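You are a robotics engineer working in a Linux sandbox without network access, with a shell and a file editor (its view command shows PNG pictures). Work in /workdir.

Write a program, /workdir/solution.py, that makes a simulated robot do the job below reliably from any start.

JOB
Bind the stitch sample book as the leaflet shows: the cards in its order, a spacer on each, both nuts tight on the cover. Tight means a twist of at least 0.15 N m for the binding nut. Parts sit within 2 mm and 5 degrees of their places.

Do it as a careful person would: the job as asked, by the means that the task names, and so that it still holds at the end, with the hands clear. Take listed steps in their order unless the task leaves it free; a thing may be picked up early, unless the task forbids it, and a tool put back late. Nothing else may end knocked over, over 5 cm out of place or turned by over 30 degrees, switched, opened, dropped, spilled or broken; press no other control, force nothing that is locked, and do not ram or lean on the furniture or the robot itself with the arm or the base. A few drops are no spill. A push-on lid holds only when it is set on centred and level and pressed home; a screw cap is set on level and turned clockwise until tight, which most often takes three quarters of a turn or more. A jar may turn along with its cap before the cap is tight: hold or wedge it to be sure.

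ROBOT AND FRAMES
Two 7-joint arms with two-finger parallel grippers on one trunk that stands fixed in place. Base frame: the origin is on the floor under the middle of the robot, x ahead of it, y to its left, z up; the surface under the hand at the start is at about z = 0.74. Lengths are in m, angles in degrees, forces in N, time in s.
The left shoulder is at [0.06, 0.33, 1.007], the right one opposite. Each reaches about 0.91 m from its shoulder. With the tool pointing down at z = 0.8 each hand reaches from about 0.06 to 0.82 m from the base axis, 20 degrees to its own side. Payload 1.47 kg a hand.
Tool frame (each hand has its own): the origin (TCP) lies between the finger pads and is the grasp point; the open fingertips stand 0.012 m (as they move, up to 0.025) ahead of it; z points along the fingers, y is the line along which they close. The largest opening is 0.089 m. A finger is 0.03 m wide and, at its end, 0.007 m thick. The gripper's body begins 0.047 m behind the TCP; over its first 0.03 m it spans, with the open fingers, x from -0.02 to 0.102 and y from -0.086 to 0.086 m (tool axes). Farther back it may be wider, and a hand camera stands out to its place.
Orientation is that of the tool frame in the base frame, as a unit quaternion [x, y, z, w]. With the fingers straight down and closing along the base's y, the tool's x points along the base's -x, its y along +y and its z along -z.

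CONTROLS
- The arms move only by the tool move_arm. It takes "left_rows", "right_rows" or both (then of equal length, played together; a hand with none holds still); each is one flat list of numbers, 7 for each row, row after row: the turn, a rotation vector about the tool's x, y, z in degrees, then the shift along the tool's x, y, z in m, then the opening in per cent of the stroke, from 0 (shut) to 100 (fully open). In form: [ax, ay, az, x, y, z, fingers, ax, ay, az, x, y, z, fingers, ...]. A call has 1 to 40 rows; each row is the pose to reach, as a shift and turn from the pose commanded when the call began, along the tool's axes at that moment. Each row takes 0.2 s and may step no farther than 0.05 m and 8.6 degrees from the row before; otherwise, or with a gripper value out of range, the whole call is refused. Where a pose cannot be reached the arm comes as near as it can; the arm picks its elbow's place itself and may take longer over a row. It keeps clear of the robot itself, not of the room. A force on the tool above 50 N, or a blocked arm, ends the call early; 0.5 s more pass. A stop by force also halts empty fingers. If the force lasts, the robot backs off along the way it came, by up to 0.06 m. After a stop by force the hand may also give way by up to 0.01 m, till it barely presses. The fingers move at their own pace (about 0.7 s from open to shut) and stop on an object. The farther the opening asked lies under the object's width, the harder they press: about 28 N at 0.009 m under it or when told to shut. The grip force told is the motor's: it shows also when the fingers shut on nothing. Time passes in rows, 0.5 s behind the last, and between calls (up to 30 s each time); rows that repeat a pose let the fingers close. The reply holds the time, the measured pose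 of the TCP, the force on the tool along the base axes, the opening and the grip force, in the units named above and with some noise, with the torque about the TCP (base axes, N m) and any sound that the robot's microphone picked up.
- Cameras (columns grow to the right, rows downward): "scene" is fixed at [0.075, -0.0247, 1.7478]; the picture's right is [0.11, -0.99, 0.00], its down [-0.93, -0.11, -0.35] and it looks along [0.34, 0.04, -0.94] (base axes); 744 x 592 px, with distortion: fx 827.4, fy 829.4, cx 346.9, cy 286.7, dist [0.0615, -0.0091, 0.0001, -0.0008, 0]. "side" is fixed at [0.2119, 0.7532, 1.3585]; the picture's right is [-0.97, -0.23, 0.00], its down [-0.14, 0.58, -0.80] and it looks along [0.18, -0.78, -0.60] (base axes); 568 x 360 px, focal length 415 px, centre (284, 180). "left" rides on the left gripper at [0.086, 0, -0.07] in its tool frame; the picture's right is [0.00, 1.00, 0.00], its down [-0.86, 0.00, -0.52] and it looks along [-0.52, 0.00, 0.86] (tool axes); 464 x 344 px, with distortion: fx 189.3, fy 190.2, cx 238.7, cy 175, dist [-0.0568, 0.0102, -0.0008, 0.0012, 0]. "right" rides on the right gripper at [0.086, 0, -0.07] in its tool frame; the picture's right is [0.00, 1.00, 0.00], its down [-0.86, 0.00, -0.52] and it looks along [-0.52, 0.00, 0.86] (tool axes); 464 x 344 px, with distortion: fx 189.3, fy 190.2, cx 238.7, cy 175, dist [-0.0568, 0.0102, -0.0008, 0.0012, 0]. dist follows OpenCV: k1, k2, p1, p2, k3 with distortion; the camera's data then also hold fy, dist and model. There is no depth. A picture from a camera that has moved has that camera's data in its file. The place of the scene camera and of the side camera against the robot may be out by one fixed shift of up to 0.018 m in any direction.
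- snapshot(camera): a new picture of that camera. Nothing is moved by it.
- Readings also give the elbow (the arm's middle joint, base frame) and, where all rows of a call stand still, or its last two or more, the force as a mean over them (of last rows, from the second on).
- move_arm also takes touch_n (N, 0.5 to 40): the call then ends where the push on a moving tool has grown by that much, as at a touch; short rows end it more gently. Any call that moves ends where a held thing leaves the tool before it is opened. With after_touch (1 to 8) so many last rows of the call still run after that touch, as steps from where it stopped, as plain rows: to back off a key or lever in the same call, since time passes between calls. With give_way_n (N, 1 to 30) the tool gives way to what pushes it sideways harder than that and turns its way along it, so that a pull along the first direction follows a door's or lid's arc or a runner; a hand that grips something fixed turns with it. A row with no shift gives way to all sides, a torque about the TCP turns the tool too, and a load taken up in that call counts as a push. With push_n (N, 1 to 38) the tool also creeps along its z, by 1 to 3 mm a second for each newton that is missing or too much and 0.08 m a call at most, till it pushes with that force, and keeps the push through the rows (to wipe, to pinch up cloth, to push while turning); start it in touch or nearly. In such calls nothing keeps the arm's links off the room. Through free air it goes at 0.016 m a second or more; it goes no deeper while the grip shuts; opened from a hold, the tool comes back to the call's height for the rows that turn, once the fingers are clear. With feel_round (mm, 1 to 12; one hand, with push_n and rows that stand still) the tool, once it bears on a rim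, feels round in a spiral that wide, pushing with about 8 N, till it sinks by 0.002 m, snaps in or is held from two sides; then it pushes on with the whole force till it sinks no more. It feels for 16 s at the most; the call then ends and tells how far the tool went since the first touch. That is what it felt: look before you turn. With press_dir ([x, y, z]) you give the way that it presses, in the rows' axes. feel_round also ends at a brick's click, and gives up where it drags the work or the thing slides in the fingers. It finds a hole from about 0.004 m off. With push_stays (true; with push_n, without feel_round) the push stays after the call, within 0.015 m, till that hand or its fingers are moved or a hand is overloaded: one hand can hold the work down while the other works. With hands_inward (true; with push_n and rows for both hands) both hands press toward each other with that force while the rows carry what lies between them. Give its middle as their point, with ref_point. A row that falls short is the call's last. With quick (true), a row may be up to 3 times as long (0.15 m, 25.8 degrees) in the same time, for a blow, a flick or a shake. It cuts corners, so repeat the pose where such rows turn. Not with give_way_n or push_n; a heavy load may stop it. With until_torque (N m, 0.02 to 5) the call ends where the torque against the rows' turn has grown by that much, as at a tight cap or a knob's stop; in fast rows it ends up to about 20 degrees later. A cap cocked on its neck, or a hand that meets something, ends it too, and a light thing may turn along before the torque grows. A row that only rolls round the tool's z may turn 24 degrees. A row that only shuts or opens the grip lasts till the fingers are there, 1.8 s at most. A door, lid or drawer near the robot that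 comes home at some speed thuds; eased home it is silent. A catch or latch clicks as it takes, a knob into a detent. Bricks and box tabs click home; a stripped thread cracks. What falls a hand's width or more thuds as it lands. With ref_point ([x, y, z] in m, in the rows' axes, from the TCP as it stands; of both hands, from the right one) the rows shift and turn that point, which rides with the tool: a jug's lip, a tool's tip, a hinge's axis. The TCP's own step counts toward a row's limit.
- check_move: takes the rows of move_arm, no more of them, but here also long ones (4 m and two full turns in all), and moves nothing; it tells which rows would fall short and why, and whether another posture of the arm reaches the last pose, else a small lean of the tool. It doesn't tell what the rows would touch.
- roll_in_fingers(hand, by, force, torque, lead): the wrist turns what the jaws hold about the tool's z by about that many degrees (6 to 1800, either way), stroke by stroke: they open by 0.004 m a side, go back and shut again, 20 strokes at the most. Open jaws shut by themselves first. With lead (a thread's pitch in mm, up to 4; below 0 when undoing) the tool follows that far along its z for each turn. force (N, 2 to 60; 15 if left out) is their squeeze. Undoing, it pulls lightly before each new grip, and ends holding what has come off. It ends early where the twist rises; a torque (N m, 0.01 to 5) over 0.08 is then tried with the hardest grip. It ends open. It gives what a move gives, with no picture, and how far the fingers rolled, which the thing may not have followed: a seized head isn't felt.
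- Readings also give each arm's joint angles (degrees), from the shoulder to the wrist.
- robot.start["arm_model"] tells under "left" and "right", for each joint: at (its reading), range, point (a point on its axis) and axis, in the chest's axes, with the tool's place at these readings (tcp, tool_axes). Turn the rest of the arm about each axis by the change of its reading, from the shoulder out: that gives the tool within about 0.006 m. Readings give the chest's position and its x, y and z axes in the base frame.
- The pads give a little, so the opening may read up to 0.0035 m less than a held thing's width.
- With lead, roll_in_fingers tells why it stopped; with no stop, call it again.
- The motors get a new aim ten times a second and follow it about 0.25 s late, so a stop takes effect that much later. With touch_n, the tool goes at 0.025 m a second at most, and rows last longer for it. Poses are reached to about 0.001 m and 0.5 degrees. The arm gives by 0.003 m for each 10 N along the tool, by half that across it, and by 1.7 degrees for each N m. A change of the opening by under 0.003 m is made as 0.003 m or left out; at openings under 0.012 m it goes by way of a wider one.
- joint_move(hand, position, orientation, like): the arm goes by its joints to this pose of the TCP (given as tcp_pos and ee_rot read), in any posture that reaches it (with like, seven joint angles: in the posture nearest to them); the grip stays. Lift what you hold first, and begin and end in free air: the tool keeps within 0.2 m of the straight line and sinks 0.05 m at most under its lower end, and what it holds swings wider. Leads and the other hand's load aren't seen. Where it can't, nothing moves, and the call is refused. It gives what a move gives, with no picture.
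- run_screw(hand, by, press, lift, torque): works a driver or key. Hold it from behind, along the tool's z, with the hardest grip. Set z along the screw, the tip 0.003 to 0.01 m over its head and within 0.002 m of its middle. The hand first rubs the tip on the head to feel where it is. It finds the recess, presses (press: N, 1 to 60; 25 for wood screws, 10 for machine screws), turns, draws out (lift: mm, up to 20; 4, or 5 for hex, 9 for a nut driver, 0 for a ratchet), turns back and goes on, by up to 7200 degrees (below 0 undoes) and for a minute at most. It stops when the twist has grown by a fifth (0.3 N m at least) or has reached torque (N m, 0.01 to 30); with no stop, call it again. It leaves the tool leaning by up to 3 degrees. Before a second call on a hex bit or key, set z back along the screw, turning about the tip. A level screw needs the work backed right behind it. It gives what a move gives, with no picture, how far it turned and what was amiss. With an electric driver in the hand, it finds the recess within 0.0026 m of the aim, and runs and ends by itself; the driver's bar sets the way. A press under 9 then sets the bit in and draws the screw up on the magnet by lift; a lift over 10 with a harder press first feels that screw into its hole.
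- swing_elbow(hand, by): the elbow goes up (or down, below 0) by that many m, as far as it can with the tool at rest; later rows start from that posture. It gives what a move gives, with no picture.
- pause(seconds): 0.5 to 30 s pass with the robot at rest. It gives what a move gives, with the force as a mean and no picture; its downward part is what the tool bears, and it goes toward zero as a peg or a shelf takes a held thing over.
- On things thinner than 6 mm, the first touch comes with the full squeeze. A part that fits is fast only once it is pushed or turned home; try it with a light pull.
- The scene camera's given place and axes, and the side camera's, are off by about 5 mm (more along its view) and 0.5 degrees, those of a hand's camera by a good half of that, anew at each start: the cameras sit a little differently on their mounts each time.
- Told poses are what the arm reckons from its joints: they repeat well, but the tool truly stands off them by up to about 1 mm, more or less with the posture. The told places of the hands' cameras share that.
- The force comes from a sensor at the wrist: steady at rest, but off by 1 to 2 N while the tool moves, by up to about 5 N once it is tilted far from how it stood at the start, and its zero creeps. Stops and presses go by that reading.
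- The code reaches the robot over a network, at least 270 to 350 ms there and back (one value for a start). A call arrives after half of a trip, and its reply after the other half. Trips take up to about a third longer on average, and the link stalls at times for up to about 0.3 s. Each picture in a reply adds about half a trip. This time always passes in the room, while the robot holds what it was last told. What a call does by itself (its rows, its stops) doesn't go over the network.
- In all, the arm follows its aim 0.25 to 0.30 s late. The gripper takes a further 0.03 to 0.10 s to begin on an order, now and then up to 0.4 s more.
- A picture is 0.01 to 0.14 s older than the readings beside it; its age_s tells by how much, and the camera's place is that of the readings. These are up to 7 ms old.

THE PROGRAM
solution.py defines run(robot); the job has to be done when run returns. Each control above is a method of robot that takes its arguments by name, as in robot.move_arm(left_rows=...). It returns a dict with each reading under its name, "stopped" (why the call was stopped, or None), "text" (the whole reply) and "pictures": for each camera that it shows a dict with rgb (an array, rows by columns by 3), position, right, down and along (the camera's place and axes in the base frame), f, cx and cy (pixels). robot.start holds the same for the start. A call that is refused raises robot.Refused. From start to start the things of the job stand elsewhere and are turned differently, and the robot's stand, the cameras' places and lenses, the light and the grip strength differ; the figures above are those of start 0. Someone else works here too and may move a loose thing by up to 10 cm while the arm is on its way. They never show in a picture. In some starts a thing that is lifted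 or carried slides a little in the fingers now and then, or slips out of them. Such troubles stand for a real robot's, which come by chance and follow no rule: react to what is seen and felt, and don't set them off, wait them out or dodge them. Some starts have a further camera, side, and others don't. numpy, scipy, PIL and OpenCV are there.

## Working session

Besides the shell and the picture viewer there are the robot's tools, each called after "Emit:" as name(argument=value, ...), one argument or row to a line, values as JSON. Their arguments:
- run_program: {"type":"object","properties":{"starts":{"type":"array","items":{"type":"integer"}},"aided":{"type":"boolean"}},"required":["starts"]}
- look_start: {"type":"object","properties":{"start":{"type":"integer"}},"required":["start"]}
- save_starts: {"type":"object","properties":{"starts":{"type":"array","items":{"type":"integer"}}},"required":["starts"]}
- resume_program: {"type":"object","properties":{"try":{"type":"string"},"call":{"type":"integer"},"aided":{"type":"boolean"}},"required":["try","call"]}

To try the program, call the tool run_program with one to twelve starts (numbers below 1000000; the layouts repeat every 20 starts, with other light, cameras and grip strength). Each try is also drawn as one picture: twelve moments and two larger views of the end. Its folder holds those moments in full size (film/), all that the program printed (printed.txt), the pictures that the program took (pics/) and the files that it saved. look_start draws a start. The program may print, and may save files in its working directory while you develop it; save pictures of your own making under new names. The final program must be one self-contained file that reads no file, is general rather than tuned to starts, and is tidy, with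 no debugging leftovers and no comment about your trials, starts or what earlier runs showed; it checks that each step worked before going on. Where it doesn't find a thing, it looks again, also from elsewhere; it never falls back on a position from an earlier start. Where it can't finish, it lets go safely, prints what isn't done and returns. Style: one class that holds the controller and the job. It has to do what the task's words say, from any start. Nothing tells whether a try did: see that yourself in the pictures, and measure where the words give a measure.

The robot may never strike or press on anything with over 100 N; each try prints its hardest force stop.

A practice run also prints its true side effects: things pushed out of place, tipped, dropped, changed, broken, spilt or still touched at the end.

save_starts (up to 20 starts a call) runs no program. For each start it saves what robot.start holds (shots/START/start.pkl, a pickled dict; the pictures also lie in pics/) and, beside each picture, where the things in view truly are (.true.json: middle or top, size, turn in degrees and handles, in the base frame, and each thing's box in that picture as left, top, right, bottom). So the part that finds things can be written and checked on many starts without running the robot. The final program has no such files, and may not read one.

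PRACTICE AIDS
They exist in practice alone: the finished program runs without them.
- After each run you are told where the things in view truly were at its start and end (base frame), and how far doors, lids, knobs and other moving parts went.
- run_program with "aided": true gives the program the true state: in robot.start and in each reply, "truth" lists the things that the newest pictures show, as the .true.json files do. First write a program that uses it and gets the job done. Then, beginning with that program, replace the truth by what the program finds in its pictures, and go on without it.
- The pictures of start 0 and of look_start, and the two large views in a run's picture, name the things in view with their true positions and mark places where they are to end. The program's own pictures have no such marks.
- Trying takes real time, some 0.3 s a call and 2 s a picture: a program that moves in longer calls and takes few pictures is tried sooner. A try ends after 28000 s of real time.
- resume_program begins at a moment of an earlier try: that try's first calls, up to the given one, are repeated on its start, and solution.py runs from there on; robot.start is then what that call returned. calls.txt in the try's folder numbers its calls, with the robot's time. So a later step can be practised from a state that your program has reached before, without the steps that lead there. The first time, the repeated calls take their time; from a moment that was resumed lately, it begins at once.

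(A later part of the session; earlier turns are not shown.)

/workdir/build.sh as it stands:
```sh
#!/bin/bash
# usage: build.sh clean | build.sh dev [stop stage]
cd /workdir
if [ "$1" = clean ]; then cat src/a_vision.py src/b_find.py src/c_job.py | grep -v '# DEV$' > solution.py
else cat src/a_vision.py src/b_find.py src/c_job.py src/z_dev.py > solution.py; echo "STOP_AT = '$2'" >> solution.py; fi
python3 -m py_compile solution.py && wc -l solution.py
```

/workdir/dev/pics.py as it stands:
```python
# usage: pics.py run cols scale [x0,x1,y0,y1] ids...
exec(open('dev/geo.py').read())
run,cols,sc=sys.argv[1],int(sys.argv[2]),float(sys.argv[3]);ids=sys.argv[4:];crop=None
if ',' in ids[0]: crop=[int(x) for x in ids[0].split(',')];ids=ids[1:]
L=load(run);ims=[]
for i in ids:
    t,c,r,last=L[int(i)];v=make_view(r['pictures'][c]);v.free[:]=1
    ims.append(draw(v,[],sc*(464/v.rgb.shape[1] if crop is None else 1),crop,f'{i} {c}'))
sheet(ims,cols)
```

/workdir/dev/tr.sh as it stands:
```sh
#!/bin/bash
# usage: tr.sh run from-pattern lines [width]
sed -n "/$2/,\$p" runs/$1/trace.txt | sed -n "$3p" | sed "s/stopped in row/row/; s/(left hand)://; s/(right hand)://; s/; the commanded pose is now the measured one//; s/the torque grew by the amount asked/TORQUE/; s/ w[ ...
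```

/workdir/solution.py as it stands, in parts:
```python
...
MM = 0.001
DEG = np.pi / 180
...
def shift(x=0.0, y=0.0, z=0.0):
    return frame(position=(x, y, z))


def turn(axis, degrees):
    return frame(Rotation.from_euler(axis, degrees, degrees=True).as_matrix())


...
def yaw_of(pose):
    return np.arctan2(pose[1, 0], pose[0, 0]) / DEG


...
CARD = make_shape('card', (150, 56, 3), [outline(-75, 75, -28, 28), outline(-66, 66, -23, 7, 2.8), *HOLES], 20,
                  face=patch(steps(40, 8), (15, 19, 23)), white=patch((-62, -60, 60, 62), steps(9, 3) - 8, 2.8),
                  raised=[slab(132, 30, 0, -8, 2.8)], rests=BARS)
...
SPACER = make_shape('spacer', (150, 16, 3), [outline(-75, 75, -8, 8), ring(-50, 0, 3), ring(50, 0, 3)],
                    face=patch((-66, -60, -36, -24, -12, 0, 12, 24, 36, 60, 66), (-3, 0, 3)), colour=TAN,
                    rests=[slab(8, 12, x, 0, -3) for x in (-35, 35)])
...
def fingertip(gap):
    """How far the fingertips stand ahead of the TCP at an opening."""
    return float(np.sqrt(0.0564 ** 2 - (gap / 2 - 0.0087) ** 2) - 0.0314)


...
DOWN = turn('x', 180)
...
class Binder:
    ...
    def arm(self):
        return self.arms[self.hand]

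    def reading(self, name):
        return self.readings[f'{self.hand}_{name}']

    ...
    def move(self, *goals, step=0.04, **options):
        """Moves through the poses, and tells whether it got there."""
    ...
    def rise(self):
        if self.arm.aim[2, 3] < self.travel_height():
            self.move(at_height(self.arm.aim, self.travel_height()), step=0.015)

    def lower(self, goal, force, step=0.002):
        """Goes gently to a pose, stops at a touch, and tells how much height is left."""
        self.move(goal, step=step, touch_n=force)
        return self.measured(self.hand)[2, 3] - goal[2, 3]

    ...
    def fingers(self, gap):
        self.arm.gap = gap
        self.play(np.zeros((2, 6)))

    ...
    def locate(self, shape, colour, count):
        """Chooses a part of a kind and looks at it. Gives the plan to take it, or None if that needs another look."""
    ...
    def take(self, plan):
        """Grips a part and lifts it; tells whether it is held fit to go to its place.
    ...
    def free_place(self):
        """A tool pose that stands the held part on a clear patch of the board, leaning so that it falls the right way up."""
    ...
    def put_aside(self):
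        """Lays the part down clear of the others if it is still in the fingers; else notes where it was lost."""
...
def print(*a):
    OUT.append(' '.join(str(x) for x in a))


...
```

Emit:
resume_program(
  try="018_start0",
  call=28,
)

```text
start 0: the program ran to its end; ended at 487 s after 229 calls; force stops 0; side effects: none; picture: runs/020_start0/film.png
truly, at the start (base frame, m): sample card middle [0.348, -0.275, 0.758], turned -90.0 degrees; spacer strip middle [0.38, 0.12, 0.756], turned 0.0 degrees; sample card middle [0.548, 0.295, 0.758], turned -90.0 degrees; spacer strip middle [0.38, 0.065, 0.756], turned 0.0 degrees; sample card middle [0.548, -0.275, 0.758], turned -90.0 degrees; spacer strip middle [0.38, 0.01, 0.756], turned 0.0 degrees; sample card middle [0.348, 0.295, 0.758], turned -90.0 degrees; spacer strip middle [0.38, -0.045, 0.756], turned 0.0 degrees; sample card middle [0.448, 0.295, 0.758], turned -90.0 degrees; spacer strip middle [0.38, -0.1, 0.756], turned 0.0 degrees; front cover middle [0.448, -0.275, 0.756], turned -90.0 degrees; binding nut middle [0.604, 0.235, 0.752], turned -105.0 degrees; binding nut middle [0.335, -0.134, 0.752], turned -99.0 degrees; book parts board middle [0.448, 0.01, 0.747], turned -90.0 degrees; sample book leaflet middle [0.747, -0.022, 0.873], turned -90.0 degrees; back cover middle [0.523, 0.01, 0.768], turned -90.0 degrees
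truly, at the end (base frame, m): sample card middle [0.348, -0.275, 0.758], turned -90.0 degrees; spacer strip middle [0.38, 0.12, 0.756], turned 0.0 degrees; sample card middle [0.548, 0.295, 0.758], turned -90.0 degrees; spacer strip middle [0.38, 0.065, 0.756], turned 0.0 degrees; sample card middle [0.548, -0.275, 0.758], turned -90.0 degrees; spacer strip middle [0.38, 0.01, 0.756], turned 0.0 degrees; sample card middle [0.348, 0.295, 0.758], turned -90.0 degrees; spacer strip middle [0.38, -0.045, 0.756], turned 0.0 degrees; sample card middle [0.448, 0.295, 0.758], turned -90.0 degrees; spacer strip middle [0.433, -0.15, 0.747], turned 0.0 degrees; front cover middle [0.448, -0.275, 0.756], turned -90.0 degrees; binding nut middle [0.604, 0.235, 0.752], turned -105.0 degrees; binding nut middle [0.335, -0.134, 0.752], turned -99.0 degrees; book parts board middle [0.448, 0.01, 0.747], turned -90.0 degrees; back cover middle [0.523, 0.01, 0.768], turned -90.0 degrees; sample book leaflet middle [0.747, -0.022, 0.873], turned -90.0 degrees
EXP s 0 7 0 z771.8->771.8 F0.5 | z772.1 F0.2 g16.0/19 | up g16.0/19
EXP s 0 7 1 z771.5->771.5 F0.5 | z772.0 F0.2 g16.0/16 | up g16.0/16
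EXP s 0 4 0 z771.7->771.7 F0.2 | z772.0 F0.3 g16.0/11 | up g16.0/11
EXP s 0 4 1 z771.8->771.8 F0.1 | z772.2 F0.1 g16.0/10 | up g12.0/0
EXP s 0.9 7 0 z771.8->771.7 F2.6 | z771.9 F3.2 g16.0/19 | up g8.5/0
EXP s 0.9 7 1 z771.6->771.5 F2.8 | z771.9 F3.3 g16.0/15 | up g9.6/0
EXP s 0.9 4 0 z772.0->772.0 F0.5 | z772.0 F3.4 g16.0/11 | up g16.0/11
EXP s 0.9 4 1 z771.9->771.8 F2.9 | z772.1 F3.1 g16.0/10 | up g12.0/0
EXP s 2.2 7 0 z771.6->771.6 F5.5 | z771.8 F4.8 g16.0/18 | up g8.8/0
EXP s 2.2 7 1 z771.8->771.7 F5.2 | z772.1 F5.7 g16.0/16 | up g16.0/16
EXP s 2.2 4 0 z771.8->771.7 F5.4 | z772.1 F5.5 g16.0/11 | up g11.6/0
EXP s 2.2 4 1 z771.7->771.6 F5.2 | z772.0 F6.0 g16.0/12 | up g11.2/0
EXP s 0 7 0 z771.8->771.8 F0.5 | z772.2 F0.3 g16.0/18 | up g16.0/19
EXP s 0 7 1 z771.7->771.7 F0.3 | z772.1 F0.6 g16.0/16 | up g8.8/0
EXP s 0 4 0 z771.7->771.7 F0.5 | z772.1 F0.2 g16.0/10 | up g16.0/10
EXP s 0 4 1 z771.9->771.9 F0.5 | z772.2 F-0.1 g16.0/10 | up g12.0/0
EXP s 0.9 7 0 z771.7->771.7 F0.0 | z771.9 F3.1 g16.0/16 | up g16.0/17
EXP s 0.9 7 1 z771.9->771.8 F2.8 | z772.2 F0.1 g16.0/17 | up g9.2/0
EXP s 0.9 4 0 z771.8->771.8 F0.1 | z772.0 F2.9 g16.0/11 | up g11.6/0
EXP s 0.9 4 1 z771.9->771.8 F2.5 | z772.1 F3.3 g16.0/10 | up g12.0/0
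EXP s 2.2 7 0 z772.0->771.9 F4.9 | z772.1 F3.9 g16.0/19 | up g16.0/19
EXP s 2.2 7 1 z771.8->771.6 F5.1 | z771.9 F4.6 g16.0/18 | up g8.8/0
EXP s 2.2 4 0 z771.7->771.6 F5.3 | z772.0 F5.9 g16.0/11 | up g11.6/0
EXP s 2.2 4 1 z771.7->771.6 F5.0 | z771.9 F4.7 g16.0/10 | up g11.6/0
wall 563.8434057235718 epoch 1798154652.540302
```

```bash
cd /workdir; grep -n "EXP\|left the\|held" runs/020_start0/trace.txt | cut -c1-230 | head -24; dev/tr.sh 020_start0 'EXP s 0 4 0' '1,22' 220
```

```text
23:EXP s 0 7 0 z771.8->771.8 F0.5 | z772.1 F0.2 g16.0/19 | up g16.0/19
33:EXP s 0 7 1 z771.5->771.5 F0.5 | z772.0 F0.2 g16.0/16 | up g16.0/16
41:EXP s 0 4 0 z771.7->771.7 F0.2 | z772.0 F0.3 g16.0/11 | up g16.0/11
48:   #73 t164 w166 r n5 (0.4445 -0.1483 0.7943) y0 j37 e[0.1 -0.5 0.3 | 0.10 0.02 -0.11] F(-0.6 -0.2 0) Tz0.02 g12.0/0   stopped in row 3 (right hand): the held thing left the tool 
51:EXP s 0 4 1 z771.8->771.8 F0.1 | z772.2 F0.1 g16.0/10 | up g12.0/0
56:   #81 t178 w181 r n5 (0.4447 -0.149 0.7972) y0 j36 e[0.3 0.2 -0.5 | 0.11 0.11 0.01] F(0 -0.2 0.2) Tz0.02 g8.5/0   stopped in row 3 (right hand): the held thing left the tool 
59:EXP s 0.9 7 0 z771.8->771.7 F2.6 | z771.9 F3.2 g16.0/19 | up g8.5/0
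66:   #91 t196 w202 r n5 (0.4447 -0.1486 0.8052) y0 j34 e[0.3 -0.1 -0.5 | -0.00 -0.12 0.01] F(-0.3 -0.2 0.2) Tz0.00 g9.6/0   stopped in row 5 (right hand): the held thing left the tool 
69:EXP s 0.9 7 1 z771.6->771.5 F2.8 | z771.9 F3.3 g16.0/15 | up g9.6/0
77:EXP s 0.9 4 0 z772.0->772.0 F0.5 | z772.0 F3.4 g16.0/11 | up g16.0/11
84:   #109 t227 w246 r n5 (0.4441 -0.1495 0.8029) y0 j34 e[-0.3 0.8 -0.4 | -0.00 0.22 0.01] F(-0.2 -0.3 -0.3) Tz0.01 g12.0/0   stopped in row 3 (right hand): the held thing left the tool 
87:EXP s 0.9 4 1 z771.9->771.8 F2.9 | z772.1 F3.1 g16.0/10 | up g12.0/0
92:   #117 t242 w264 r n5 (0.4442 -0.1491 0.796) y0 j35 e[-0.2 0.4 0.4 | -0.01 -0.14 0.01] F(0 -0.6 0) Tz0.00 g8.8/0   stopped in row 3 (right hand): the held thing left the tool 
95:EXP s 2.2 7 0 z771.6->771.6 F5.5 | z771.8 F4.8 g16.0/18 | up g8.8/0
105:EXP s 2.2 7 1 z771.8->771.7 F5.2 | z772.1 F5.7 g16.0/16 | up g16.0/16
110:   #135 t273 w304 r n5 (0.4445 -0.1487 0.796) y0 j35 e[0.1 -0.0 0.5 | 0.11 0.10 0.23] F(-0.3 -0.3 0) Tz0.01 g11.6/0   stopped in row 3 (right hand): the held thing left the tool 
113:EXP s 2.2 4 0 z771.8->771.7 F5.4 | z772.1 F5.5 g16.0/11 | up g11.6/0
120:   #145 t290 w330 r n5 (0.4446 -0.1494 0.7961) y0 j35 e[0.1 0.7 0.5 | 0.10 0.20 -0.01] F(-0.4 -0.4 0) Tz0.01 g11.2/0   stopped in row 3 (right hand): the held thing left the tool 
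123:EXP s 2.2 4 1 z771.7->771.6 F5.2 | z772.0 F6.0 g16.0/12 | up g11.2/0
131:EXP s 0 7 0 z771.8->771.8 F0.5 | z772.2 F0.3 g16.0/18 | up g16.0/19
138:   #163 t321 w365 r n5 (0.4442 -0.1488 0.7942) y0 j34 e[-0.3 0.1 0.4 | 0.09 -0.09 -0.36] F(0.2 -0.5 0.2) Tz0.01 g8.8/0   stopped in row 3 (right hand): the held thing left the tool 
141:EXP s 0 7 1 z771.7->771.7 F0.3 | z772.1 F0.6 g16.0/16 | up g8.8/0
149:EXP s 0 4 0 z771.7->771.7 F0.5 | z772.1 F0.2 g16.0/10 | up g16.0/10
156:   #181 t352 w406 r n5 (0.4438 -0.1482 0.8003) y0 j33 e[-0.6 -0.6 -0.0 | 0.10 0.00 -0.10] F(0.1 -0.6 -0.4) Tz0.00 g12.0/0   stopped in row 3 (right hand): the held thing left the tool 
EXP s 0 4 0 z771.7->771.7 F0.2 | z772.0 F0.3 g16.0/11 | up g16.0/11
 #67 t155 r n3 (0.4444 -0.1484 0.7798) y0 j39 e[-0.0 -0.3 0.1 | 0.00 -0.11 -0.11] F(-0.1 -0.1 0) Tz0.01 g30.4/0 
 #68 t157 r n6 (0.4444 -0.1492 0.7718) y0 j40 e[-0.0 0.5 0.0 | 0.00 -0.11 -0.10] F(0 -0.1 0.4) Tz0.01 g30.4/0 t3 row 6 TOUCH 
 #69 t158 r n3 (0.4445 -0.1492 0.7718) y0 j40 e[0.1 0.5 0.3 | 0.00 -0.11 0.01] F(-0.4 -0.2 0.1) Tz0.01 g30.4/0 
 #70 t160 r n2 (0.4446 -0.1491 0.7722) y0 j40 e[0.2 0.3 -0.1 | 0.11 -0.09 0.01] F(0 0.2 0.7) Tz0.02 g19.2/0 
 #71 t161 r n2 (0.4445 -0.1492 0.7722) y0 j40 e[0.0 0.3 -0.1 | 0.09 -0.07 0.00] F(-0.4 -0.1 0.5) Tz0.02 g16.0/1 
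 #72 t163 r n2 (0.4446 -0.1492 0.7722) y0 j40 e[0.1 0.2 -0.1 | 0.07 -0.06 0.00] F(-0.2 -0.1 0.1) Tz0.01 g16.0/10 
 #73 t164 r n5 (0.4445 -0.1483 0.7943) y0 j37 e[0.1 -0.5 0.3 | 0.10 0.02 -0.11] F(-0.6 -0.2 0) Tz0.02 g12.0/0 row 3 the held thing left the tool 
 #75 t168 r n4 (0.4447 -0.1479 0.7746) y0 j40 e[0.3 -0.8 -0.7 | 0.00 -0.11 0.01] F(-1.8 -0.1 4.6) Tz0.00 g12.0/0 
 #76 t170 r n2 (0.4447 -0.1479 0.7747) y0 j40 e[0.2 -0.7 -0.7 | 0.00 -0.09 0.01] F(-0.2 0 0) Tz0.01 g30.0/0 
EXP s 0 4 1 z771.8->771.8 F0.1 | z772.2 F0.1 g16.0/10 | up g12.0/0
 #77 t172 r n3 (0.4448 -0.1482 0.7789) y0 j39 e[0.4 -0.5 1.0 | 0.00 -0.11 0.01] F(-0.1 -0.1 -0.1) Tz0.01 g30.0/0 
 #78 t174 r n6 (0.4445 -0.1482 0.7718) y0 j40 e[0.1 -0.5 -0.0 | 0.00 -0.11 0.01] F(-0.5 -0.4 0.6) Tz0.01 g30.0/0 t3 row 6 TOUCH 
 #79 t175 r n3 (0.4445 -0.1483 0.7717) y0 j40 e[0.1 -0.4 -0.5 | 0.11 0.00 -0.11] F(-1.2 1.8 2.6) Tz0.02 g30.0/0 
 #80 t177 r n2 (0.4449 -0.1493 0.7719) y0 j40 e[0.5 0.6 -0.6 | -0.02 0.11 0.14] F(-0.5 -1.1 3.2) Tz0.02 g16.0/19 
 #81 t178 r n5 (0.4447 -0.149 0.7972) y0 j36 e[0.3 0.2 -0.5 | 0.11 0.11 0.01] F(0 -0.2 0.2) Tz0.02 g8.5/0 row 3 the held thing left the tool 
 #83 t183 r n4 (0.4447 -0.149 0.7747) y0 j40 e[0.3 0.3 -0.8 | 0.11 0.11 0.01] F(-0.2 -0.5 1.3) Tz0.01 g8.5/0 
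 #84 t184 r n2 (0.4446 -0.1491 0.7747) y0 j40 e[0.1 0.3 -0.7 | 0.09 0.09 0.01] F(-0.1 -0.3 0) Tz0.02 g30.4/0 
EXP s 0.9 7 0 z771.8->771.7 F2.6 | z771.9 F3.2 g16.0/19 | up g8.5/0
 #85 t186 r n3 (0.4445 -0.1491 0.7802) y0 j39 e[0.1 0.4 -0.3 | 0.11 0.11 0.01] F(0 0.1 0.1) Tz0.00 g30.4/0 
 #86 t188 r n6 (0.4443 -0.1488 0.7716) y0 j40 e[-0.1 0.0 0.0 | 0.11 0.11 0.01] F(-0.3 -0.1 0.5) Tz0.02 g30.4/0 t3 row 6 TOUCH 
 #87 t189 r n3 (0.4443 -0.1488 0.7715) y0 j40 e[-0.1 0.1 -0.5 | 0.11 0.11 0.01] F(-1.1 -0.6 2.8) Tz0.02 g30.4/0 
```

```bash
cd /workdir; cat > exp/g2.py <<'EOF'

def trials(b, shape, configs):
    w = shape.width
    b.layers = 1 if shape is SPACER else 0
    plan = None
    while plan is None:
        plan = b.locate(shape, None, 1)
    assert b.take(plan)
    goal = b.free_place()
    part = goal @ b.held.grip
    b.put_aside()
    level = shift(*part[:2, 3], b.book[2, 3]) @ turn('z', yaw_of(goal)) @ DOWN
    for press, squeeze, lift, lean in configs:
        top = shift(z=0.015 * abs(np.sin(lean * DEG))) @ level @ turn('y', lean) @ shift(z=-fingertip(w))
        b.arm.gap = w + 0.014
        b.move(shift(z=0.004) @ top)
        left = b.lower(shift(z=-0.007) @ top, 3)
        z0 = b.reading('tcp_pos')[2]
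        adv = fingertip(w) - fingertip(w + 0.014)
        b.move(shift(z=left - 0.007 - press * MM + adv) @ top)
        f0 = b.reading('wrist_force')[2]; z1 = b.reading('tcp_pos')[2]
        b.fingers(max(0, w - squeeze * MM))
        s = 'z%.1f->%.1f F%.1f | z%.1f F%.1f g%.1f/%.0f' % (z0 * 1e3, z1 * 1e3, f0, b.reading('tcp_pos')[2] * 1e3, b.reading('wrist_force')[2], b.reading('finger_gap') * 1e3, b.reading('grip_force'))
        res = 'rode'
        if b.reading('grip_force') > 2 and b.reading('finger_gap') > w - 0.003:
            if lift == 'slow':
                b.move(shift(z=0.004) @ b.arm.aim, step=0.0005)
            res = 'lost0'
            if b.reading('finger_gap') > w - 0.003:
                b.move(shift(z=0.045) @ top, step=0.015)
                res = 'lost1'
                if b.reading('finger_gap') > w - 0.003:
                    b.move(shift(0.04, 0, 0.045) @ top, shift(z=0.045) @ top)
                    res = 'ok' if b.reading('finger_gap') > w - 0.003 else 'lost2'
            if res == 'ok':
                b.move(shift(z=-0.002) @ top, step=0.015)
        b.fingers(w + 0.014)
        print('TRIAL', shape.name[0], press, squeeze, lift, lean, res, s)
        if res == 'lost2': break
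    b.rise()

def stage(name, b):
    configs = list(itertools.product((0.3,), (7, 12), ('fast', 'slow'), (0, 6)))
    trials(b, SPACER, configs * 2)
    trials(b, CARD, configs * 2)
    raise RuntimeError('dev stop')
EOF
./build.sh dev ''; cat exp/g2.py >> solution.py
```

```text
1821 solution.py
```

Emit:
run_program(
  starts=[0,4,6],
)

```text
start 0: the program ran to its end; ended at 637 s after 320 calls; force stops 0; side effects: none; picture: runs/021_start0/film.png
truly, at the start (base frame, m): sample card middle [0.348, -0.275, 0.758], turned -90.0 degrees; spacer strip middle [0.38, 0.12, 0.756], turned 0.0 degrees; sample card middle [0.548, 0.295, 0.758], turned -90.0 degrees; spacer strip middle [0.38, 0.065, 0.756], turned 0.0 degrees; sample card middle [0.548, -0.275, 0.758], turned -90.0 degrees; spacer strip middle [0.38, 0.01, 0.756], turned 0.0 degrees; sample card middle [0.348, 0.295, 0.758], turned -90.0 degrees; spacer strip middle [0.38, -0.045, 0.756], turned 0.0 degrees; sample card middle [0.448, 0.295, 0.758], turned -90.0 degrees; spacer strip middle [0.38, -0.1, 0.756], turned 0.0 degrees; front cover middle [0.448, -0.275, 0.756], turned -90.0 degrees; binding nut middle [0.604, 0.235, 0.752], turned -105.0 degrees; binding nut middle [0.335, -0.134, 0.752], turned -99.0 degrees; book parts board middle [0.448, 0.01, 0.747], turned -90.0 degrees; sample book leaflet middle [0.747, -0.022, 0.873], turned -90.0 degrees; back cover middle [0.523, 0.01, 0.768], turned -90.0 degrees
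truly, at the end (base frame, m): sample card middle [0.522, 0.15, 0.749], turned 180.0 degrees; spacer strip middle [0.382, 0.128, 0.754], turned -12.0 degrees; sample card middle [0.548, 0.295, 0.758], turned -90.0 degrees; spacer strip middle [0.38, 0.065, 0.756], turned 0.0 degrees; sample card middle [0.548, -0.275, 0.758], turned -90.0 degrees; spacer strip middle [0.38, 0.01, 0.756], turned 0.0 degrees; sample card middle [0.348, 0.295, 0.758], turned -90.0 degrees; spacer strip middle [0.38, -0.045, 0.756], turned 0.0 degrees; sample card middle [0.448, 0.295, 0.758], turned -90.0 degrees; spacer strip middle [0.444, -0.149, 0.747], turned 0.0 degrees; front cover middle [0.448, -0.275, 0.756], turned -90.0 degrees; binding nut middle [0.604, 0.235, 0.752], turned -105.0 degrees; binding nut middle [0.335, -0.134, 0.752], turned -99.0 degrees
Stopped because dev stop. Not done: card 1, spacer 1, card 2, spacer 2, card 3, spacer 3, card 4, spacer 4, card 5, spacer 5, the front cover, the first nut, th
wall 628.77894115448 epoch 1798155329.7810256

start 4: the program ran to its end; ended at 616 s after 312 calls; force stops 0; side effects: none; picture: runs/021_start4/film.png
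truly, at the start (base frame, m): sample card middle [0.298, -0.375, 0.758], turned -90.0 degrees; spacer strip middle [0.33, 0.02, 0.756], turned 0.0 degrees; sample card middle [0.498, 0.195, 0.758], turned -90.0 degrees; spacer strip middle [0.33, -0.035, 0.756], turned 0.0 degrees; sample card middle [0.498, -0.375, 0.758], turned -90.0 degrees; spacer strip middle [0.33, -0.09, 0.756], turned 0.0 degrees; sample card middle [0.298, 0.195, 0.758], turned -90.0 degrees; spacer strip middle [0.33, -0.145, 0.756], turned 0.0 degrees; sample card middle [0.398, 0.195, 0.758], turned -90.0 degrees; spacer strip middle [0.33, -0.2, 0.756], turned 0.0 degrees; front cover middle [0.398, -0.375, 0.756], turned -90.0 degrees; binding nut middle [0.566, 0.14, 0.747], turned -35.0 degrees; binding nut middle [0.33, -0.27, 0.752], turned 144.0 degrees; book parts board middle [0.398, -0.09, 0.747], turned -90.0 degrees; back cover middle [0.473, -0.09, 0.768], turned -90.0 degrees; sample book leaflet middle [0.716, -0.14, 0.873], turned -80.0 degrees
truly, at the end (base frame, m): sample card middle [0.298, -0.375, 0.758], turned -90.0 degrees; spacer strip middle [0.344, 0.067, 0.747], turned -1.0 degrees; sample card middle [0.498, 0.195, 0.758], turned -90.0 degrees; spacer strip middle [0.33, -0.035, 0.756], turned 0.0 degrees; sample card middle [0.498, -0.375, 0.758], turned -90.0 degrees; spacer strip middle [0.33, -0.09, 0.756], turned 0.0 degrees; sample card middle [0.467, 0.05, 0.751], turned 0.0 degrees; spacer strip middle [0.33, -0.145, 0.756], turned 0.0 degrees; sample card middle [0.398, 0.195, 0.758], turned -90.0 degrees; spacer strip middle [0.33, -0.2, 0.756], turned 0.0 degrees; front cover middle [0.398, -0.375, 0.756], turned -90.0 degrees; binding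 nut middle [0.566, 0.14, 0.747], turned -35.0 degrees; binding nut middle [0.33, -0.27, 0.752], turned 144.0 degrees; teal stitched napkin middle [0.586, 0.502, 0.741], its own corners [[0.718, 0.38, 0.741], [0.709, 0.624, 0.742], [0.463, 0.618, 0.741], [0.471, 0.374, 0.743]], 100% lying open; book parts board middle [0.398, -0.09, 0.747], turned -90.0 degrees; back cover middle [0.473, -0.09, 0.768], turned -90.0 degrees
Stopped because dev stop. Not done: card 1, spacer 1, card 2, spacer 2, card 3, spacer 3, card 4, spacer 4, card 5, spacer 5, the front cover, the first nut, th
wall 620.3690469264984 epoch 1798155329.9729598

start 6: the program ran to its end; ended at 434 s after 218 calls; force stops 0; side effects: none; picture: runs/021_start6/film.png
truly, at the start (base frame, m): sample card middle [0.348, -0.425, 0.758], turned -90.0 degrees; spacer strip middle [0.38, -0.03, 0.756], turned 0.0 degrees; sample card middle [0.548, 0.145, 0.758], turned -90.0 degrees; spacer strip middle [0.38, -0.085, 0.756], turned 0.0 degrees; sample card middle [0.548, -0.425, 0.758], turned -90.0 degrees; spacer strip middle [0.38, -0.14, 0.756], turned 0.0 degrees; sample card middle [0.348, 0.145, 0.758], turned -90.0 degrees; spacer strip middle [0.38, -0.195, 0.756], turned 0.0 degrees; sample card middle [0.448, 0.145, 0.758], turned -90.0 degrees; spacer strip middle [0.38, -0.25, 0.756], turned 0.0 degrees; front cover middle [0.448, -0.425, 0.756], turned -90.0 degrees; binding nut middle [0.614, -0.168, 0.749], turned 149.0 degrees; binding nut middle [0.591, -0.265, 0.752], turned 125.0 degrees; book parts board middle [0.448, -0.14, 0.747], turned -90.0 degrees; back cover middle [0.523, -0.14, 0.768], turned -90.0 degrees; sample book leaflet middle [0.765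, -0.169, 0.873], turned -82.0 degrees
truly, at the end (base frame, m): sample card middle [0.378, -0.375, 0.757], turned -99.0 degrees; spacer strip middle [0.38, -0.03, 0.756], turned 0.0 degrees; sample card middle [0.548, 0.145, 0.758], turned -90.0 degrees; spacer strip middle [0.38, -0.085, 0.756], turned 0.0 degrees; sample card middle [0.548, -0.425, 0.758], turned -90.0 degrees; spacer strip middle [0.38, -0.14, 0.756], turned 0.0 degrees; sample card middle [0.348, 0.145, 0.758], turned -90.0 degrees; spacer strip middle [0.38, -0.195, 0.756], turned 0.0 degrees; sample card middle [0.448, 0.145, 0.758], turned -90.0 degrees; spacer strip middle [0.407, -0.312, 0.747], turned 3.0 degrees; front cover middle [0.448, -0.425, 0.756], turned -90.0 degrees; binding nut middle [0.614, -0.168, 0.749], turned 149.0 degrees; binding nut middle [0.591, -0.265, 0.752], turned 125.0 degrees; book parts board middle [0.448, -0.14, 0.747], turned -90.0 degrees; back cover middle [0.523, -0.14, 0.768], turned -90.0 degrees; teal stitched napkin middle [0.636, 0.452, 0.741], its own corners [[0.768, 0.331, 0.741], [0.759, 0.575, 0.742], [0.512, 0.568, 0.741], [0.521, 0.325, 0.743]], 100% lying open
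Stopped because dev stop. Not done: card 1, spacer 1, card 2, spacer 2, card 3, spacer 3, card 4, spacer 4, card 5, spacer 5, the front cover, the first nut, th
wall 384.99109077453613 epoch 1798155329.9673955
```

```bash
cd /workdir; for s in 0 4 6; do echo == $s; grep TRIAL runs/021_start$s/trace.txt | cut -c7-; done
```

```text
== 0
s 0.3 7 fast 0 ok z771.7->771.7 F0.6 | z772.0 F1.1 g16.0/19
s 0.3 7 fast 6 ok z773.2->773.2 F0.4 | z773.5 F1.3 g16.0/19
s 0.3 7 slow 0 ok z771.8->771.8 F0.2 | z772.2 F0.3 g16.0/17
s 0.3 7 slow 6 ok z773.2->773.2 F0.6 | z773.5 F1.4 g16.0/18
s 0.3 12 fast 0 ok z771.8->771.8 F0.5 | z772.1 F1.0 g16.0/28
s 0.3 12 fast 6 ok z773.1->773.1 F0.5 | z773.3 F0.8 g16.0/28
s 0.3 12 slow 0 ok z771.6->771.6 F0.7 | z771.9 F1.2 g16.0/28
s 0.3 12 slow 6 ok z773.0->773.0 F0.7 | z773.4 F1.3 g16.0/28
s 0.3 7 fast 0 lost1 z771.7->771.7 F0.2 | z772.1 F0.6 g16.0/18
s 0.3 7 fast 6 ok z773.2->773.2 F0.4 | z773.3 F0.4 g16.0/19
s 0.3 7 slow 0 lost0 z771.7->771.7 F0.5 | z772.2 F0.9 g16.0/17
s 0.3 7 slow 6 ok z773.1->773.1 F0.5 | z773.4 F1.0 g16.0/19
s 0.3 12 fast 0 ok z771.6->771.6 F0.4 | z771.9 F1.1 g16.0/28
s 0.3 12 fast 6 ok z773.1->773.1 F0.4 | z773.4 F0.7 g16.0/27
s 0.3 12 slow 0 ok z771.8->771.8 F0.3 | z772.0 F1.1 g16.0/28
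s 0.3 12 slow 6 ok z773.1->773.1 F0.4 | z773.4 F1.1 g16.0/28
c 0.3 7 fast 0 ok z766.3->769.7 F-0.2 | z770.0 F-0.1 g56.0/17
c 0.3 7 fast 6 ok z767.4->770.1 F-0.2 | z770.9 F2.2 g56.0/17
c 0.3 7 slow 0 ok z765.9->768.8 F-0.1 | z769.3 F2.2 g56.0/16
c 0.3 7 slow 6 ok z767.4->770.2 F0.0 | z770.7 F0.6 g56.0/17
c 0.3 12 fast 0 ok z765.9->768.8 F0.0 | z769.3 F1.1 g56.0/28
c 0.3 12 fast 6 ok z767.6->770.4 F0.0 | z770.7 F0.6 g56.0/28
c 0.3 12 slow 0 ok z766.1->768.9 F-0.1 | z769.3 F1.3 g56.0/28
c 0.3 12 slow 6 ok z767.7->770.6 F0.3 | z770.9 F0.5 g56.0/27
c 0.3 7 fast 0 ok z766.0->769.2 F0.1 | z769.4 F0.5 g56.0/17
c 0.3 7 fast 6 ok z767.5->770.0 F-0.4 | z770.5 F0.3 g56.0/16
c 0.3 7 slow 0 ok z765.9->769.0 F-0.1 | z769.3 F-0.1 g56.0/16
c 0.3 7 slow 6 ok z767.5->770.6 F0.0 | z770.8 F2.3 g56.0/17
c 0.3 12 fast 0 ok z766.0->769.0 F-0.3 | z769.3 F0.9 g56.0/28
c 0.3 12 fast 6 ok z767.5->770.5 F0.1 | z770.9 F1.0 g56.0/28
c 0.3 12 slow 0 ok z766.0->768.7 F-0.1 | z769.2 F1.2 g56.0/28
c 0.3 12 slow 6 ok z767.3->770.0 F0.1 | z770.9 F1.7 g56.0/28
== 4
s 0.3 7 fast 0 ok z770.9->770.9 F0.0 | z771.2 F0.8 g16.0/18
s 0.3 7 fast 6 ok z772.5->772.5 F0.3 | z772.8 F1.1 g16.0/19
s 0.3 7 slow 0 lost0 z771.0->771.0 F0.2 | z771.4 F0.2 g16.0/17
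s 0.3 7 slow 6 ok z772.4->772.4 F0.2 | z772.7 F1.2 g16.0/18
s 0.3 12 fast 0 ok z771.1->771.1 F0.4 | z771.4 F0.3 g16.0/28
s 0.3 12 fast 6 ok z772.3->772.3 F0.5 | z772.6 F1.3 g16.0/28
s 0.3 12 slow 0 ok z771.1->771.1 F0.3 | z771.4 F0.9 g16.0/28
s 0.3 12 slow 6 ok z772.5->772.5 F0.5 | z772.8 F0.9 g16.0/28
s 0.3 7 fast 0 ok z770.9->770.9 F0.1 | z771.3 F0.2 g16.0/17
s 0.3 7 fast 6 ok z772.5->772.5 F0.1 | z772.8 F0.2 g16.0/18
s 0.3 7 slow 0 ok z771.2->771.2 F0.3 | z771.6 F-0.1 g16.0/17
s 0.3 7 slow 6 ok z772.6->772.6 F0.5 | z772.9 F0.1 g16.0/18
s 0.3 12 fast 0 ok z771.1->771.1 F0.4 | z771.4 F1.0 g16.0/28
s 0.3 12 fast 6 ok z772.5->772.5 F0.9 | z772.8 F0.5 g16.0/28
s 0.3 12 slow 0 lost2 z771.1->771.1 F0.2 | z771.4 F1.1 g16.0/28
c 0.3 7 fast 0 ok z764.9->767.1 F0.0 | z768.0 F2.6 g56.0/16
c 0.3 7 fast 6 ok z766.4->769.4 F0.1 | z769.5 F2.4 g56.0/16
c 0.3 7 slow 0 ok z764.9->767.3 F0.0 | z768.1 F2.9 g56.0/17
c 0.3 7 slow 6 lost1 z766.4->769.6 F0.0 | z769.6 F2.5 g56.0/16
c 0.3 12 fast 0 ok z765.1->768.2 F0.0 | z768.4 F0.3 g56.8/28
c 0.3 12 fast 6 ok z766.2->769.4 F0.1 | z769.5 F0.3 g56.0/28
c 0.3 12 slow 0 ok z764.9->767.8 F0.1 | z768.0 F0.6 g56.0/28
c 0.3 12 slow 6 ok z766.2->768.8 F0.4 | z769.6 F2.0 g56.0/28
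c 0.3 7 fast 0 ok z764.9->767.9 F-0.1 | z768.1 F0.0 g56.0/17
c 0.3 7 fast 6 ok z766.6->769.5 F0.0 | z769.5 F-0.2 g56.0/17
c 0.3 7 slow 0 ok z765.0->767.8 F-0.3 | z768.2 F-0.1 g56.0/17
c 0.3 7 slow 6 ok z766.5->768.9 F-0.4 | z769.6 F-0.2 g56.0/17
c 0.3 12 fast 0 ok z764.8->767.2 F0.0 | z767.9 F2.4 g56.0/28
c 0.3 12 fast 6 ok z766.4->769.1 F0.0 | z769.5 F1.2 g56.0/28
c 0.3 12 slow 0 ok z765.2->768.3 F-0.2 | z768.4 F0.2 g56.0/27
c 0.3 12 slow 6 ok z766.4->768.6 F0.0 | z769.4 F1.6 g56.0/28
== 6
s 0.3 7 fast 0 ok z770.8->770.8 F0.0 | z771.0 F0.0 g16.0/25
s 0.3 7 fast 6 ok z772.0->772.0 F0.5 | z772.4 F1.0 g16.0/24
s 0.3 7 slow 0 ok z770.9->770.9 F0.6 | z771.2 F1.5 g16.0/19
s 0.3 7 slow 6 ok z772.6->772.4 F0.6 | z772.7 F0.2 g16.0/25
s 0.3 12 fast 0 ok z770.9->770.9 F0.1 | z771.1 F1.2 g16.0/28
s 0.3 12 fast 6 ok z772.1->772.1 F1.5 | z772.5 F0.9 g16.0/28
s 0.3 12 slow 0 ok z770.8->770.8 F0.8 | z771.1 F1.2 g16.0/28
s 0.3 12 slow 6 ok z772.2->772.1 F1.0 | z772.4 F1.4 g16.0/28
s 0.3 7 fast 0 ok z770.8->770.8 F0.6 | z771.2 F0.3 g16.0/28
s 0.3 7 fast 6 lost2 z772.1->772.4 F0.1 | z772.6 F5.4 g16.0/24
c 0.3 7 fast 0 rode z764.4->766.4 F0.0 | z768.5 F2.9 g49.0/0
c 0.3 7 fast 6 rode z765.5->767.3 F-0.1 | z769.7 F4.2 g49.0/0
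c 0.3 7 slow 0 rode z764.1->766.4 F-0.2 | z768.4 F2.8 g49.0/0
c 0.3 7 slow 6 rode z765.7->768.6 F0.1 | z769.6 F2.5 g49.0/0
c 0.3 12 fast 0 rode z764.1->766.4 F-0.2 | z769.0 F4.4 g44.5/0
c 0.3 12 fast 6 rode z765.3->767.4 F-0.1 | z770.6 F6.4 g42.9/1
c 0.3 12 slow 0 rode z764.4->765.7 F-0.1 | z769.1 F5.6 g44.8/2
c 0.3 12 slow 6 rode z765.5->766.5 F-0.1 | z770.3 F6.2 g44.5/1
c 0.3 7 fast 0 rode z764.0->767.4 F0.1 | z768.3 F2.3 g49.0/0
c 0.3 7 fast 6 rode z765.3->767.4 F0.0 | z769.5 F3.9 g50.2/2
c 0.3 7 slow 0 rode z764.6->766.6 F0.2 | z768.5 F1.8 g49.0/0
c 0.3 7 slow 6 rode z765.4->767.9 F-0.4 | z769.6 F3.1 g49.0/0
c 0.3 12 fast 0 rode z764.2->766.3 F0.2 | z769.0 F3.1 g44.8/1
c 0.3 12 fast 6 rode z765.6->768.1 F0.0 | z770.4 F4.8 g44.5/2
c 0.3 12 slow 0 rode z764.3->766.6 F0.0 | z768.8 F4.0 g44.1/0
c 0.3 12 slow 6 rode z765.5->767.7 F-0.1 | z770.4 F5.0 g44.5/1
```

```bash
cd /workdir; cat > exp/g2.py <<'EOF'

def trials(b, shape, configs):
    w = shape.width
    b.layers = 1 if shape is SPACER else 0
    plan = None
    while plan is None:
        plan = b.locate(shape, None, 1)
    assert b.take(plan)
    goal = b.free_place()
    part = goal @ b.held.grip
    b.put_aside()
    level = shift(*part[:2, 3], b.book[2, 3]) @ turn('z', yaw_of(goal)) @ DOWN
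    sign = 1
    for press, squeeze, off, lean in configs:
        mine = level @ shift(y=sign * off * MM) @ turn('z', sign * off / 2)
        top = shift(z=0.015 * abs(np.sin(lean * DEG))) @ mine @ turn('y', lean) @ shift(z=-fingertip(w))
        b.arm.gap = w + 0.014
        b.move(shift(z=0.006) @ top)
        left = b.lower(shift(z=-0.007) @ top, 3)
        z0 = b.reading('tcp_pos')[2]
        adv = fingertip(w) - fingertip(w + 0.014)
        b.move(shift(z=left - 0.007 - press * MM + adv) @ top)
        f0 = b.reading('wrist_force')[2]; z1 = b.reading('tcp_pos')[2]
        b.fingers(max(0, w - squeeze * MM))
        s = 'z%.1f->%.1f F%.1f | z%.1f F%.1f g%.1f/%.0f' % (z0 * 1e3, z1 * 1e3, f0, b.reading('tcp_pos')[2] * 1e3, b.reading('wrist_force')[2], b.reading('finger_gap') * 1e3, b.reading('grip_force'))
        res = 'rode'
        if b.reading('grip_force') > 2 and b.reading('finger_gap') > w - 0.003:
            level, sign = mine, -sign
            b.move(shift(z=0.025) @ top, step=0.015)
            res = 'ok' if b.reading('finger_gap') > w - 0.003 else 'lost'
            if res == 'ok':
                b.move(shift(z=-0.002) @ top, step=0.015)
        b.fingers(w + 0.014)
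        print('TRIAL', shape.name[0], press, squeeze, off, lean, res, s)
    b.rise()

def stage(name, b):
    configs = list(itertools.product((0.3, 1.5), (12,), (1, 2.5), (0, 6, 14)))
    trials(b, SPACER, configs * 3)
    raise RuntimeError('dev stop')
EOF
./build.sh dev ''; cat exp/g2.py >> solution.py; python3 dev/pics.py 018_start4 2 6 130,200,190,290 63 64
```

```text
1821 solution.py
```

View /workdir/v/a.png

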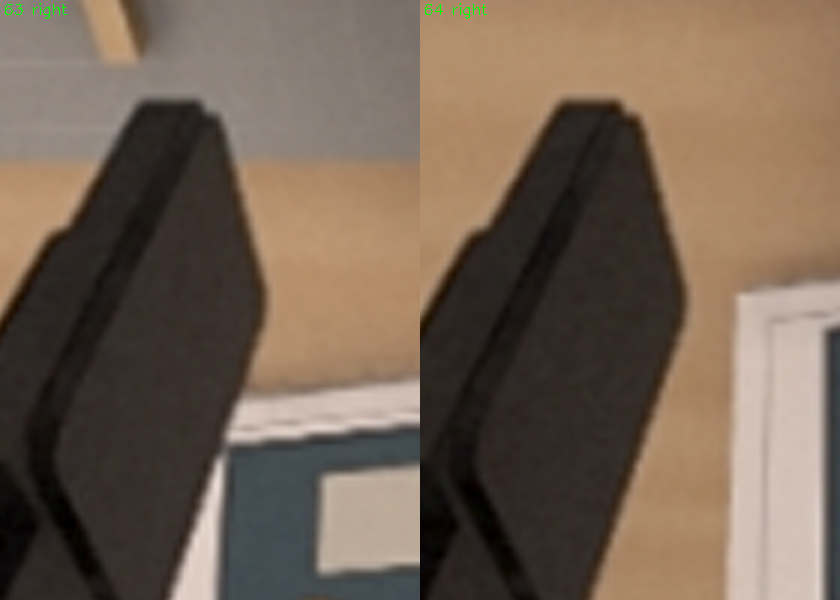

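Emit:
run_program(
  starts=[0,4],
)

```text
start 0: the program ran to its end; ended at 540 s after 292 calls; force stops 0; side effects: none; picture: runs/022_start0/film.png
truly, at the start (base frame, m): sample card middle [0.348, -0.275, 0.758], turned -90.0 degrees; spacer strip middle [0.38, 0.12, 0.756], turned 0.0 degrees; sample card middle [0.548, 0.295, 0.758], turned -90.0 degrees; spacer strip middle [0.38, 0.065, 0.756], turned 0.0 degrees; sample card middle [0.548, -0.275, 0.758], turned -90.0 degrees; spacer strip middle [0.38, 0.01, 0.756], turned 0.0 degrees; sample card middle [0.348, 0.295, 0.758], turned -90.0 degrees; spacer strip middle [0.38, -0.045, 0.756], turned 0.0 degrees; sample card middle [0.448, 0.295, 0.758], turned -90.0 degrees; spacer strip middle [0.38, -0.1, 0.756], turned 0.0 degrees; front cover middle [0.448, -0.275, 0.756], turned -90.0 degrees; binding nut middle [0.604, 0.235, 0.752], turned -105.0 degrees; binding nut middle [0.335, -0.134, 0.752], turned -99.0 degrees; book parts board middle [0.448, 0.01, 0.747], turned -90.0 degrees; sample book leaflet middle [0.747, -0.022, 0.873], turned -90.0 degrees; back cover middle [0.523, 0.01, 0.768], turned -90.0 degrees
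truly, at the end (base frame, m): sample card middle [0.348, -0.275, 0.758], turned -90.0 degrees; spacer strip middle [0.38, 0.12, 0.756], turned 0.0 degrees; sample card middle [0.548, 0.295, 0.758], turned -90.0 degrees; spacer strip middle [0.38, 0.065, 0.756], turned 0.0 degrees; sample card middle [0.548, -0.275, 0.758], turned -90.0 degrees; spacer strip middle [0.38, 0.01, 0.756], turned 0.0 degrees; sample card middle [0.348, 0.295, 0.758], turned -90.0 degrees; spacer strip middle [0.38, -0.045, 0.756], turned 0.0 degrees; sample card middle [0.448, 0.295, 0.758], turned -90.0 degrees; spacer strip middle [0.438, -0.141, 0.747], turned 4.0 degrees; front cover middle [0.448, -0.275, 0.756], turned -90.0 degrees; binding nut middle [0.604, 0.235, 0.752], turned -105.0 degrees; binding nut middle [0.335, -0.134, 0.752], turned -99.0 degrees
Stopped because dev stop. Not done: card 1, spacer 1, card 2, spacer 2, card 3, spacer 3, card 4, spacer 4, card 5, spacer 5, the front cover, the first nut, th
wall 571.2957942485809 epoch 1798156067.7515993

start 4: the program ran to its end; ended at 535 s after 293 calls; force stops 0; side effects: none; picture: runs/022_start4/film.png
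truly, at the start (base frame, m): sample card middle [0.298, -0.375, 0.758], turned -90.0 degrees; spacer strip middle [0.33, 0.02, 0.756], turned 0.0 degrees; sample card middle [0.498, 0.195, 0.758], turned -90.0 degrees; spacer strip middle [0.33, -0.035, 0.756], turned 0.0 degrees; sample card middle [0.498, -0.375, 0.758], turned -90.0 degrees; spacer strip middle [0.33, -0.09, 0.756], turned 0.0 degrees; sample card middle [0.298, 0.195, 0.758], turned -90.0 degrees; spacer strip middle [0.33, -0.145, 0.756], turned 0.0 degrees; sample card middle [0.398, 0.195, 0.758], turned -90.0 degrees; spacer strip middle [0.33, -0.2, 0.756], turned 0.0 degrees; front cover middle [0.398, -0.375, 0.756], turned -90.0 degrees; binding nut middle [0.566, 0.14, 0.747], turned -35.0 degrees; binding nut middle [0.33, -0.27, 0.752], turned 144.0 degrees; book parts board middle [0.398, -0.09, 0.747], turned -90.0 degrees; back cover middle [0.473, -0.09, 0.768], turned -90.0 degrees; sample book leaflet middle [0.716, -0.14, 0.873], turned -80.0 degrees
truly, at the end (base frame, m): sample card middle [0.298, -0.375, 0.758], turned -90.0 degrees; spacer strip middle [0.344, 0.079, 0.747], turned 4.0 degrees; sample card middle [0.498, 0.195, 0.758], turned -90.0 degrees; spacer strip middle [0.33, -0.035, 0.756], turned 0.0 degrees; sample card middle [0.498, -0.375, 0.758], turned -90.0 degrees; spacer strip middle [0.33, -0.09, 0.756], turned 0.0 degrees; sample card middle [0.298, 0.195, 0.758], turned -90.0 degrees; spacer strip middle [0.33, -0.145, 0.756], turned 0.0 degrees; sample card middle [0.398, 0.195, 0.758], turned -90.0 degrees; spacer strip middle [0.33, -0.2, 0.756], turned 0.0 degrees; front cover middle [0.398, -0.375, 0.756], turned -90.0 degrees; binding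 nut middle [0.566, 0.14, 0.747], turned -35.0 degrees; binding nut middle [0.33, -0.27, 0.752], turned 144.0 degrees; teal stitched napkin middle [0.586, 0.502, 0.741], its own corners [[0.718, 0.38, 0.741], [0.709, 0.624, 0.742], [0.463, 0.618, 0.741], [0.471, 0.374, 0.743]], 100% lying open; book parts board middle [0.398, -0.09, 0.747], turned -90.0 degrees; back cover middle [0.473, -0.09, 0.768], turned -90.0 degrees
Stopped because dev stop. Not done: card 1, spacer 1, card 2, spacer 2, card 3, spacer 3, card 4, spacer 4, card 5, spacer 5, the front cover, the first nut, th
wall 574.883891582489 epoch 1798156068.0520003
```

```bash
cd /workdir; cat runs/022_start*/trace.txt | grep TRIAL | awk '{k=$3" off"$5" lean"$6; r[k]=r[k]" "$7} END{for(k in r) print k, r[k]}' | sort;  grep TRIAL runs/022_start4/trace.txt | cut -c7- | head -14
```

```text
0.3 off1 lean0  ok ok ok ok ok ok
0.3 off1 lean14  ok ok ok ok ok ok
0.3 off1 lean6  ok ok ok ok ok ok
0.3 off2.5 lean0  ok ok ok lost ok ok
0.3 off2.5 lean14  ok ok ok ok ok ok
0.3 off2.5 lean6  ok ok ok ok ok ok
1.5 off1 lean0  ok ok lost lost ok ok
1.5 off1 lean14  ok ok ok ok ok ok
1.5 off1 lean6  ok ok ok ok ok ok
1.5 off2.5 lean0  ok lost lost ok ok lost
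1.5 off2.5 lean14  ok ok ok ok ok ok
1.5 off2.5 lean6  ok ok ok ok ok ok
s 0.3 12 1 0 ok z771.0->771.0 F0.2 | z771.3 F0.8 g16.0/28
s 0.3 12 1 6 ok z772.5->772.5 F0.3 | z772.8 F1.0 g16.0/28
s 0.3 12 1 14 ok z774.1->774.1 F0.6 | z774.1 F1.6 g16.0/28
s 0.3 12 2.5 0 lost z771.1->771.3 F0.1 | z771.6 F0.6 g16.0/27
s 0.3 12 2.5 6 ok z772.5->772.5 F0.4 | z772.8 F1.3 g16.0/28
s 0.3 12 2.5 14 ok z773.8->773.8 F0.6 | z774.1 F0.7 g16.0/28
s 1.5 12 1 0 lost z771.0->771.0 F2.8 | z771.3 F6.2 g16.0/28
s 1.5 12 1 6 ok z772.3->772.2 F3.2 | z772.5 F5.5 g16.0/28
s 1.5 12 1 14 ok z774.0->774.0 F2.8 | z774.1 F4.4 g16.0/28
s 1.5 12 2.5 0 ok z771.0->771.0 F2.8 | z771.3 F5.2 g16.0/28
s 1.5 12 2.5 6 ok z772.6->772.4 F2.9 | z772.5 F6.4 g16.0/28
s 1.5 12 2.5 14 ok z773.8->773.7 F5.3 | z774.0 F5.1 g16.0/28
s 0.3 12 1 0 ok z771.0->771.0 F0.0 | z771.2 F1.0 g16.0/28
s 0.3 12 1 6 ok z772.5->772.5 F0.4 | z772.8 F1.1 g16.0/28
```

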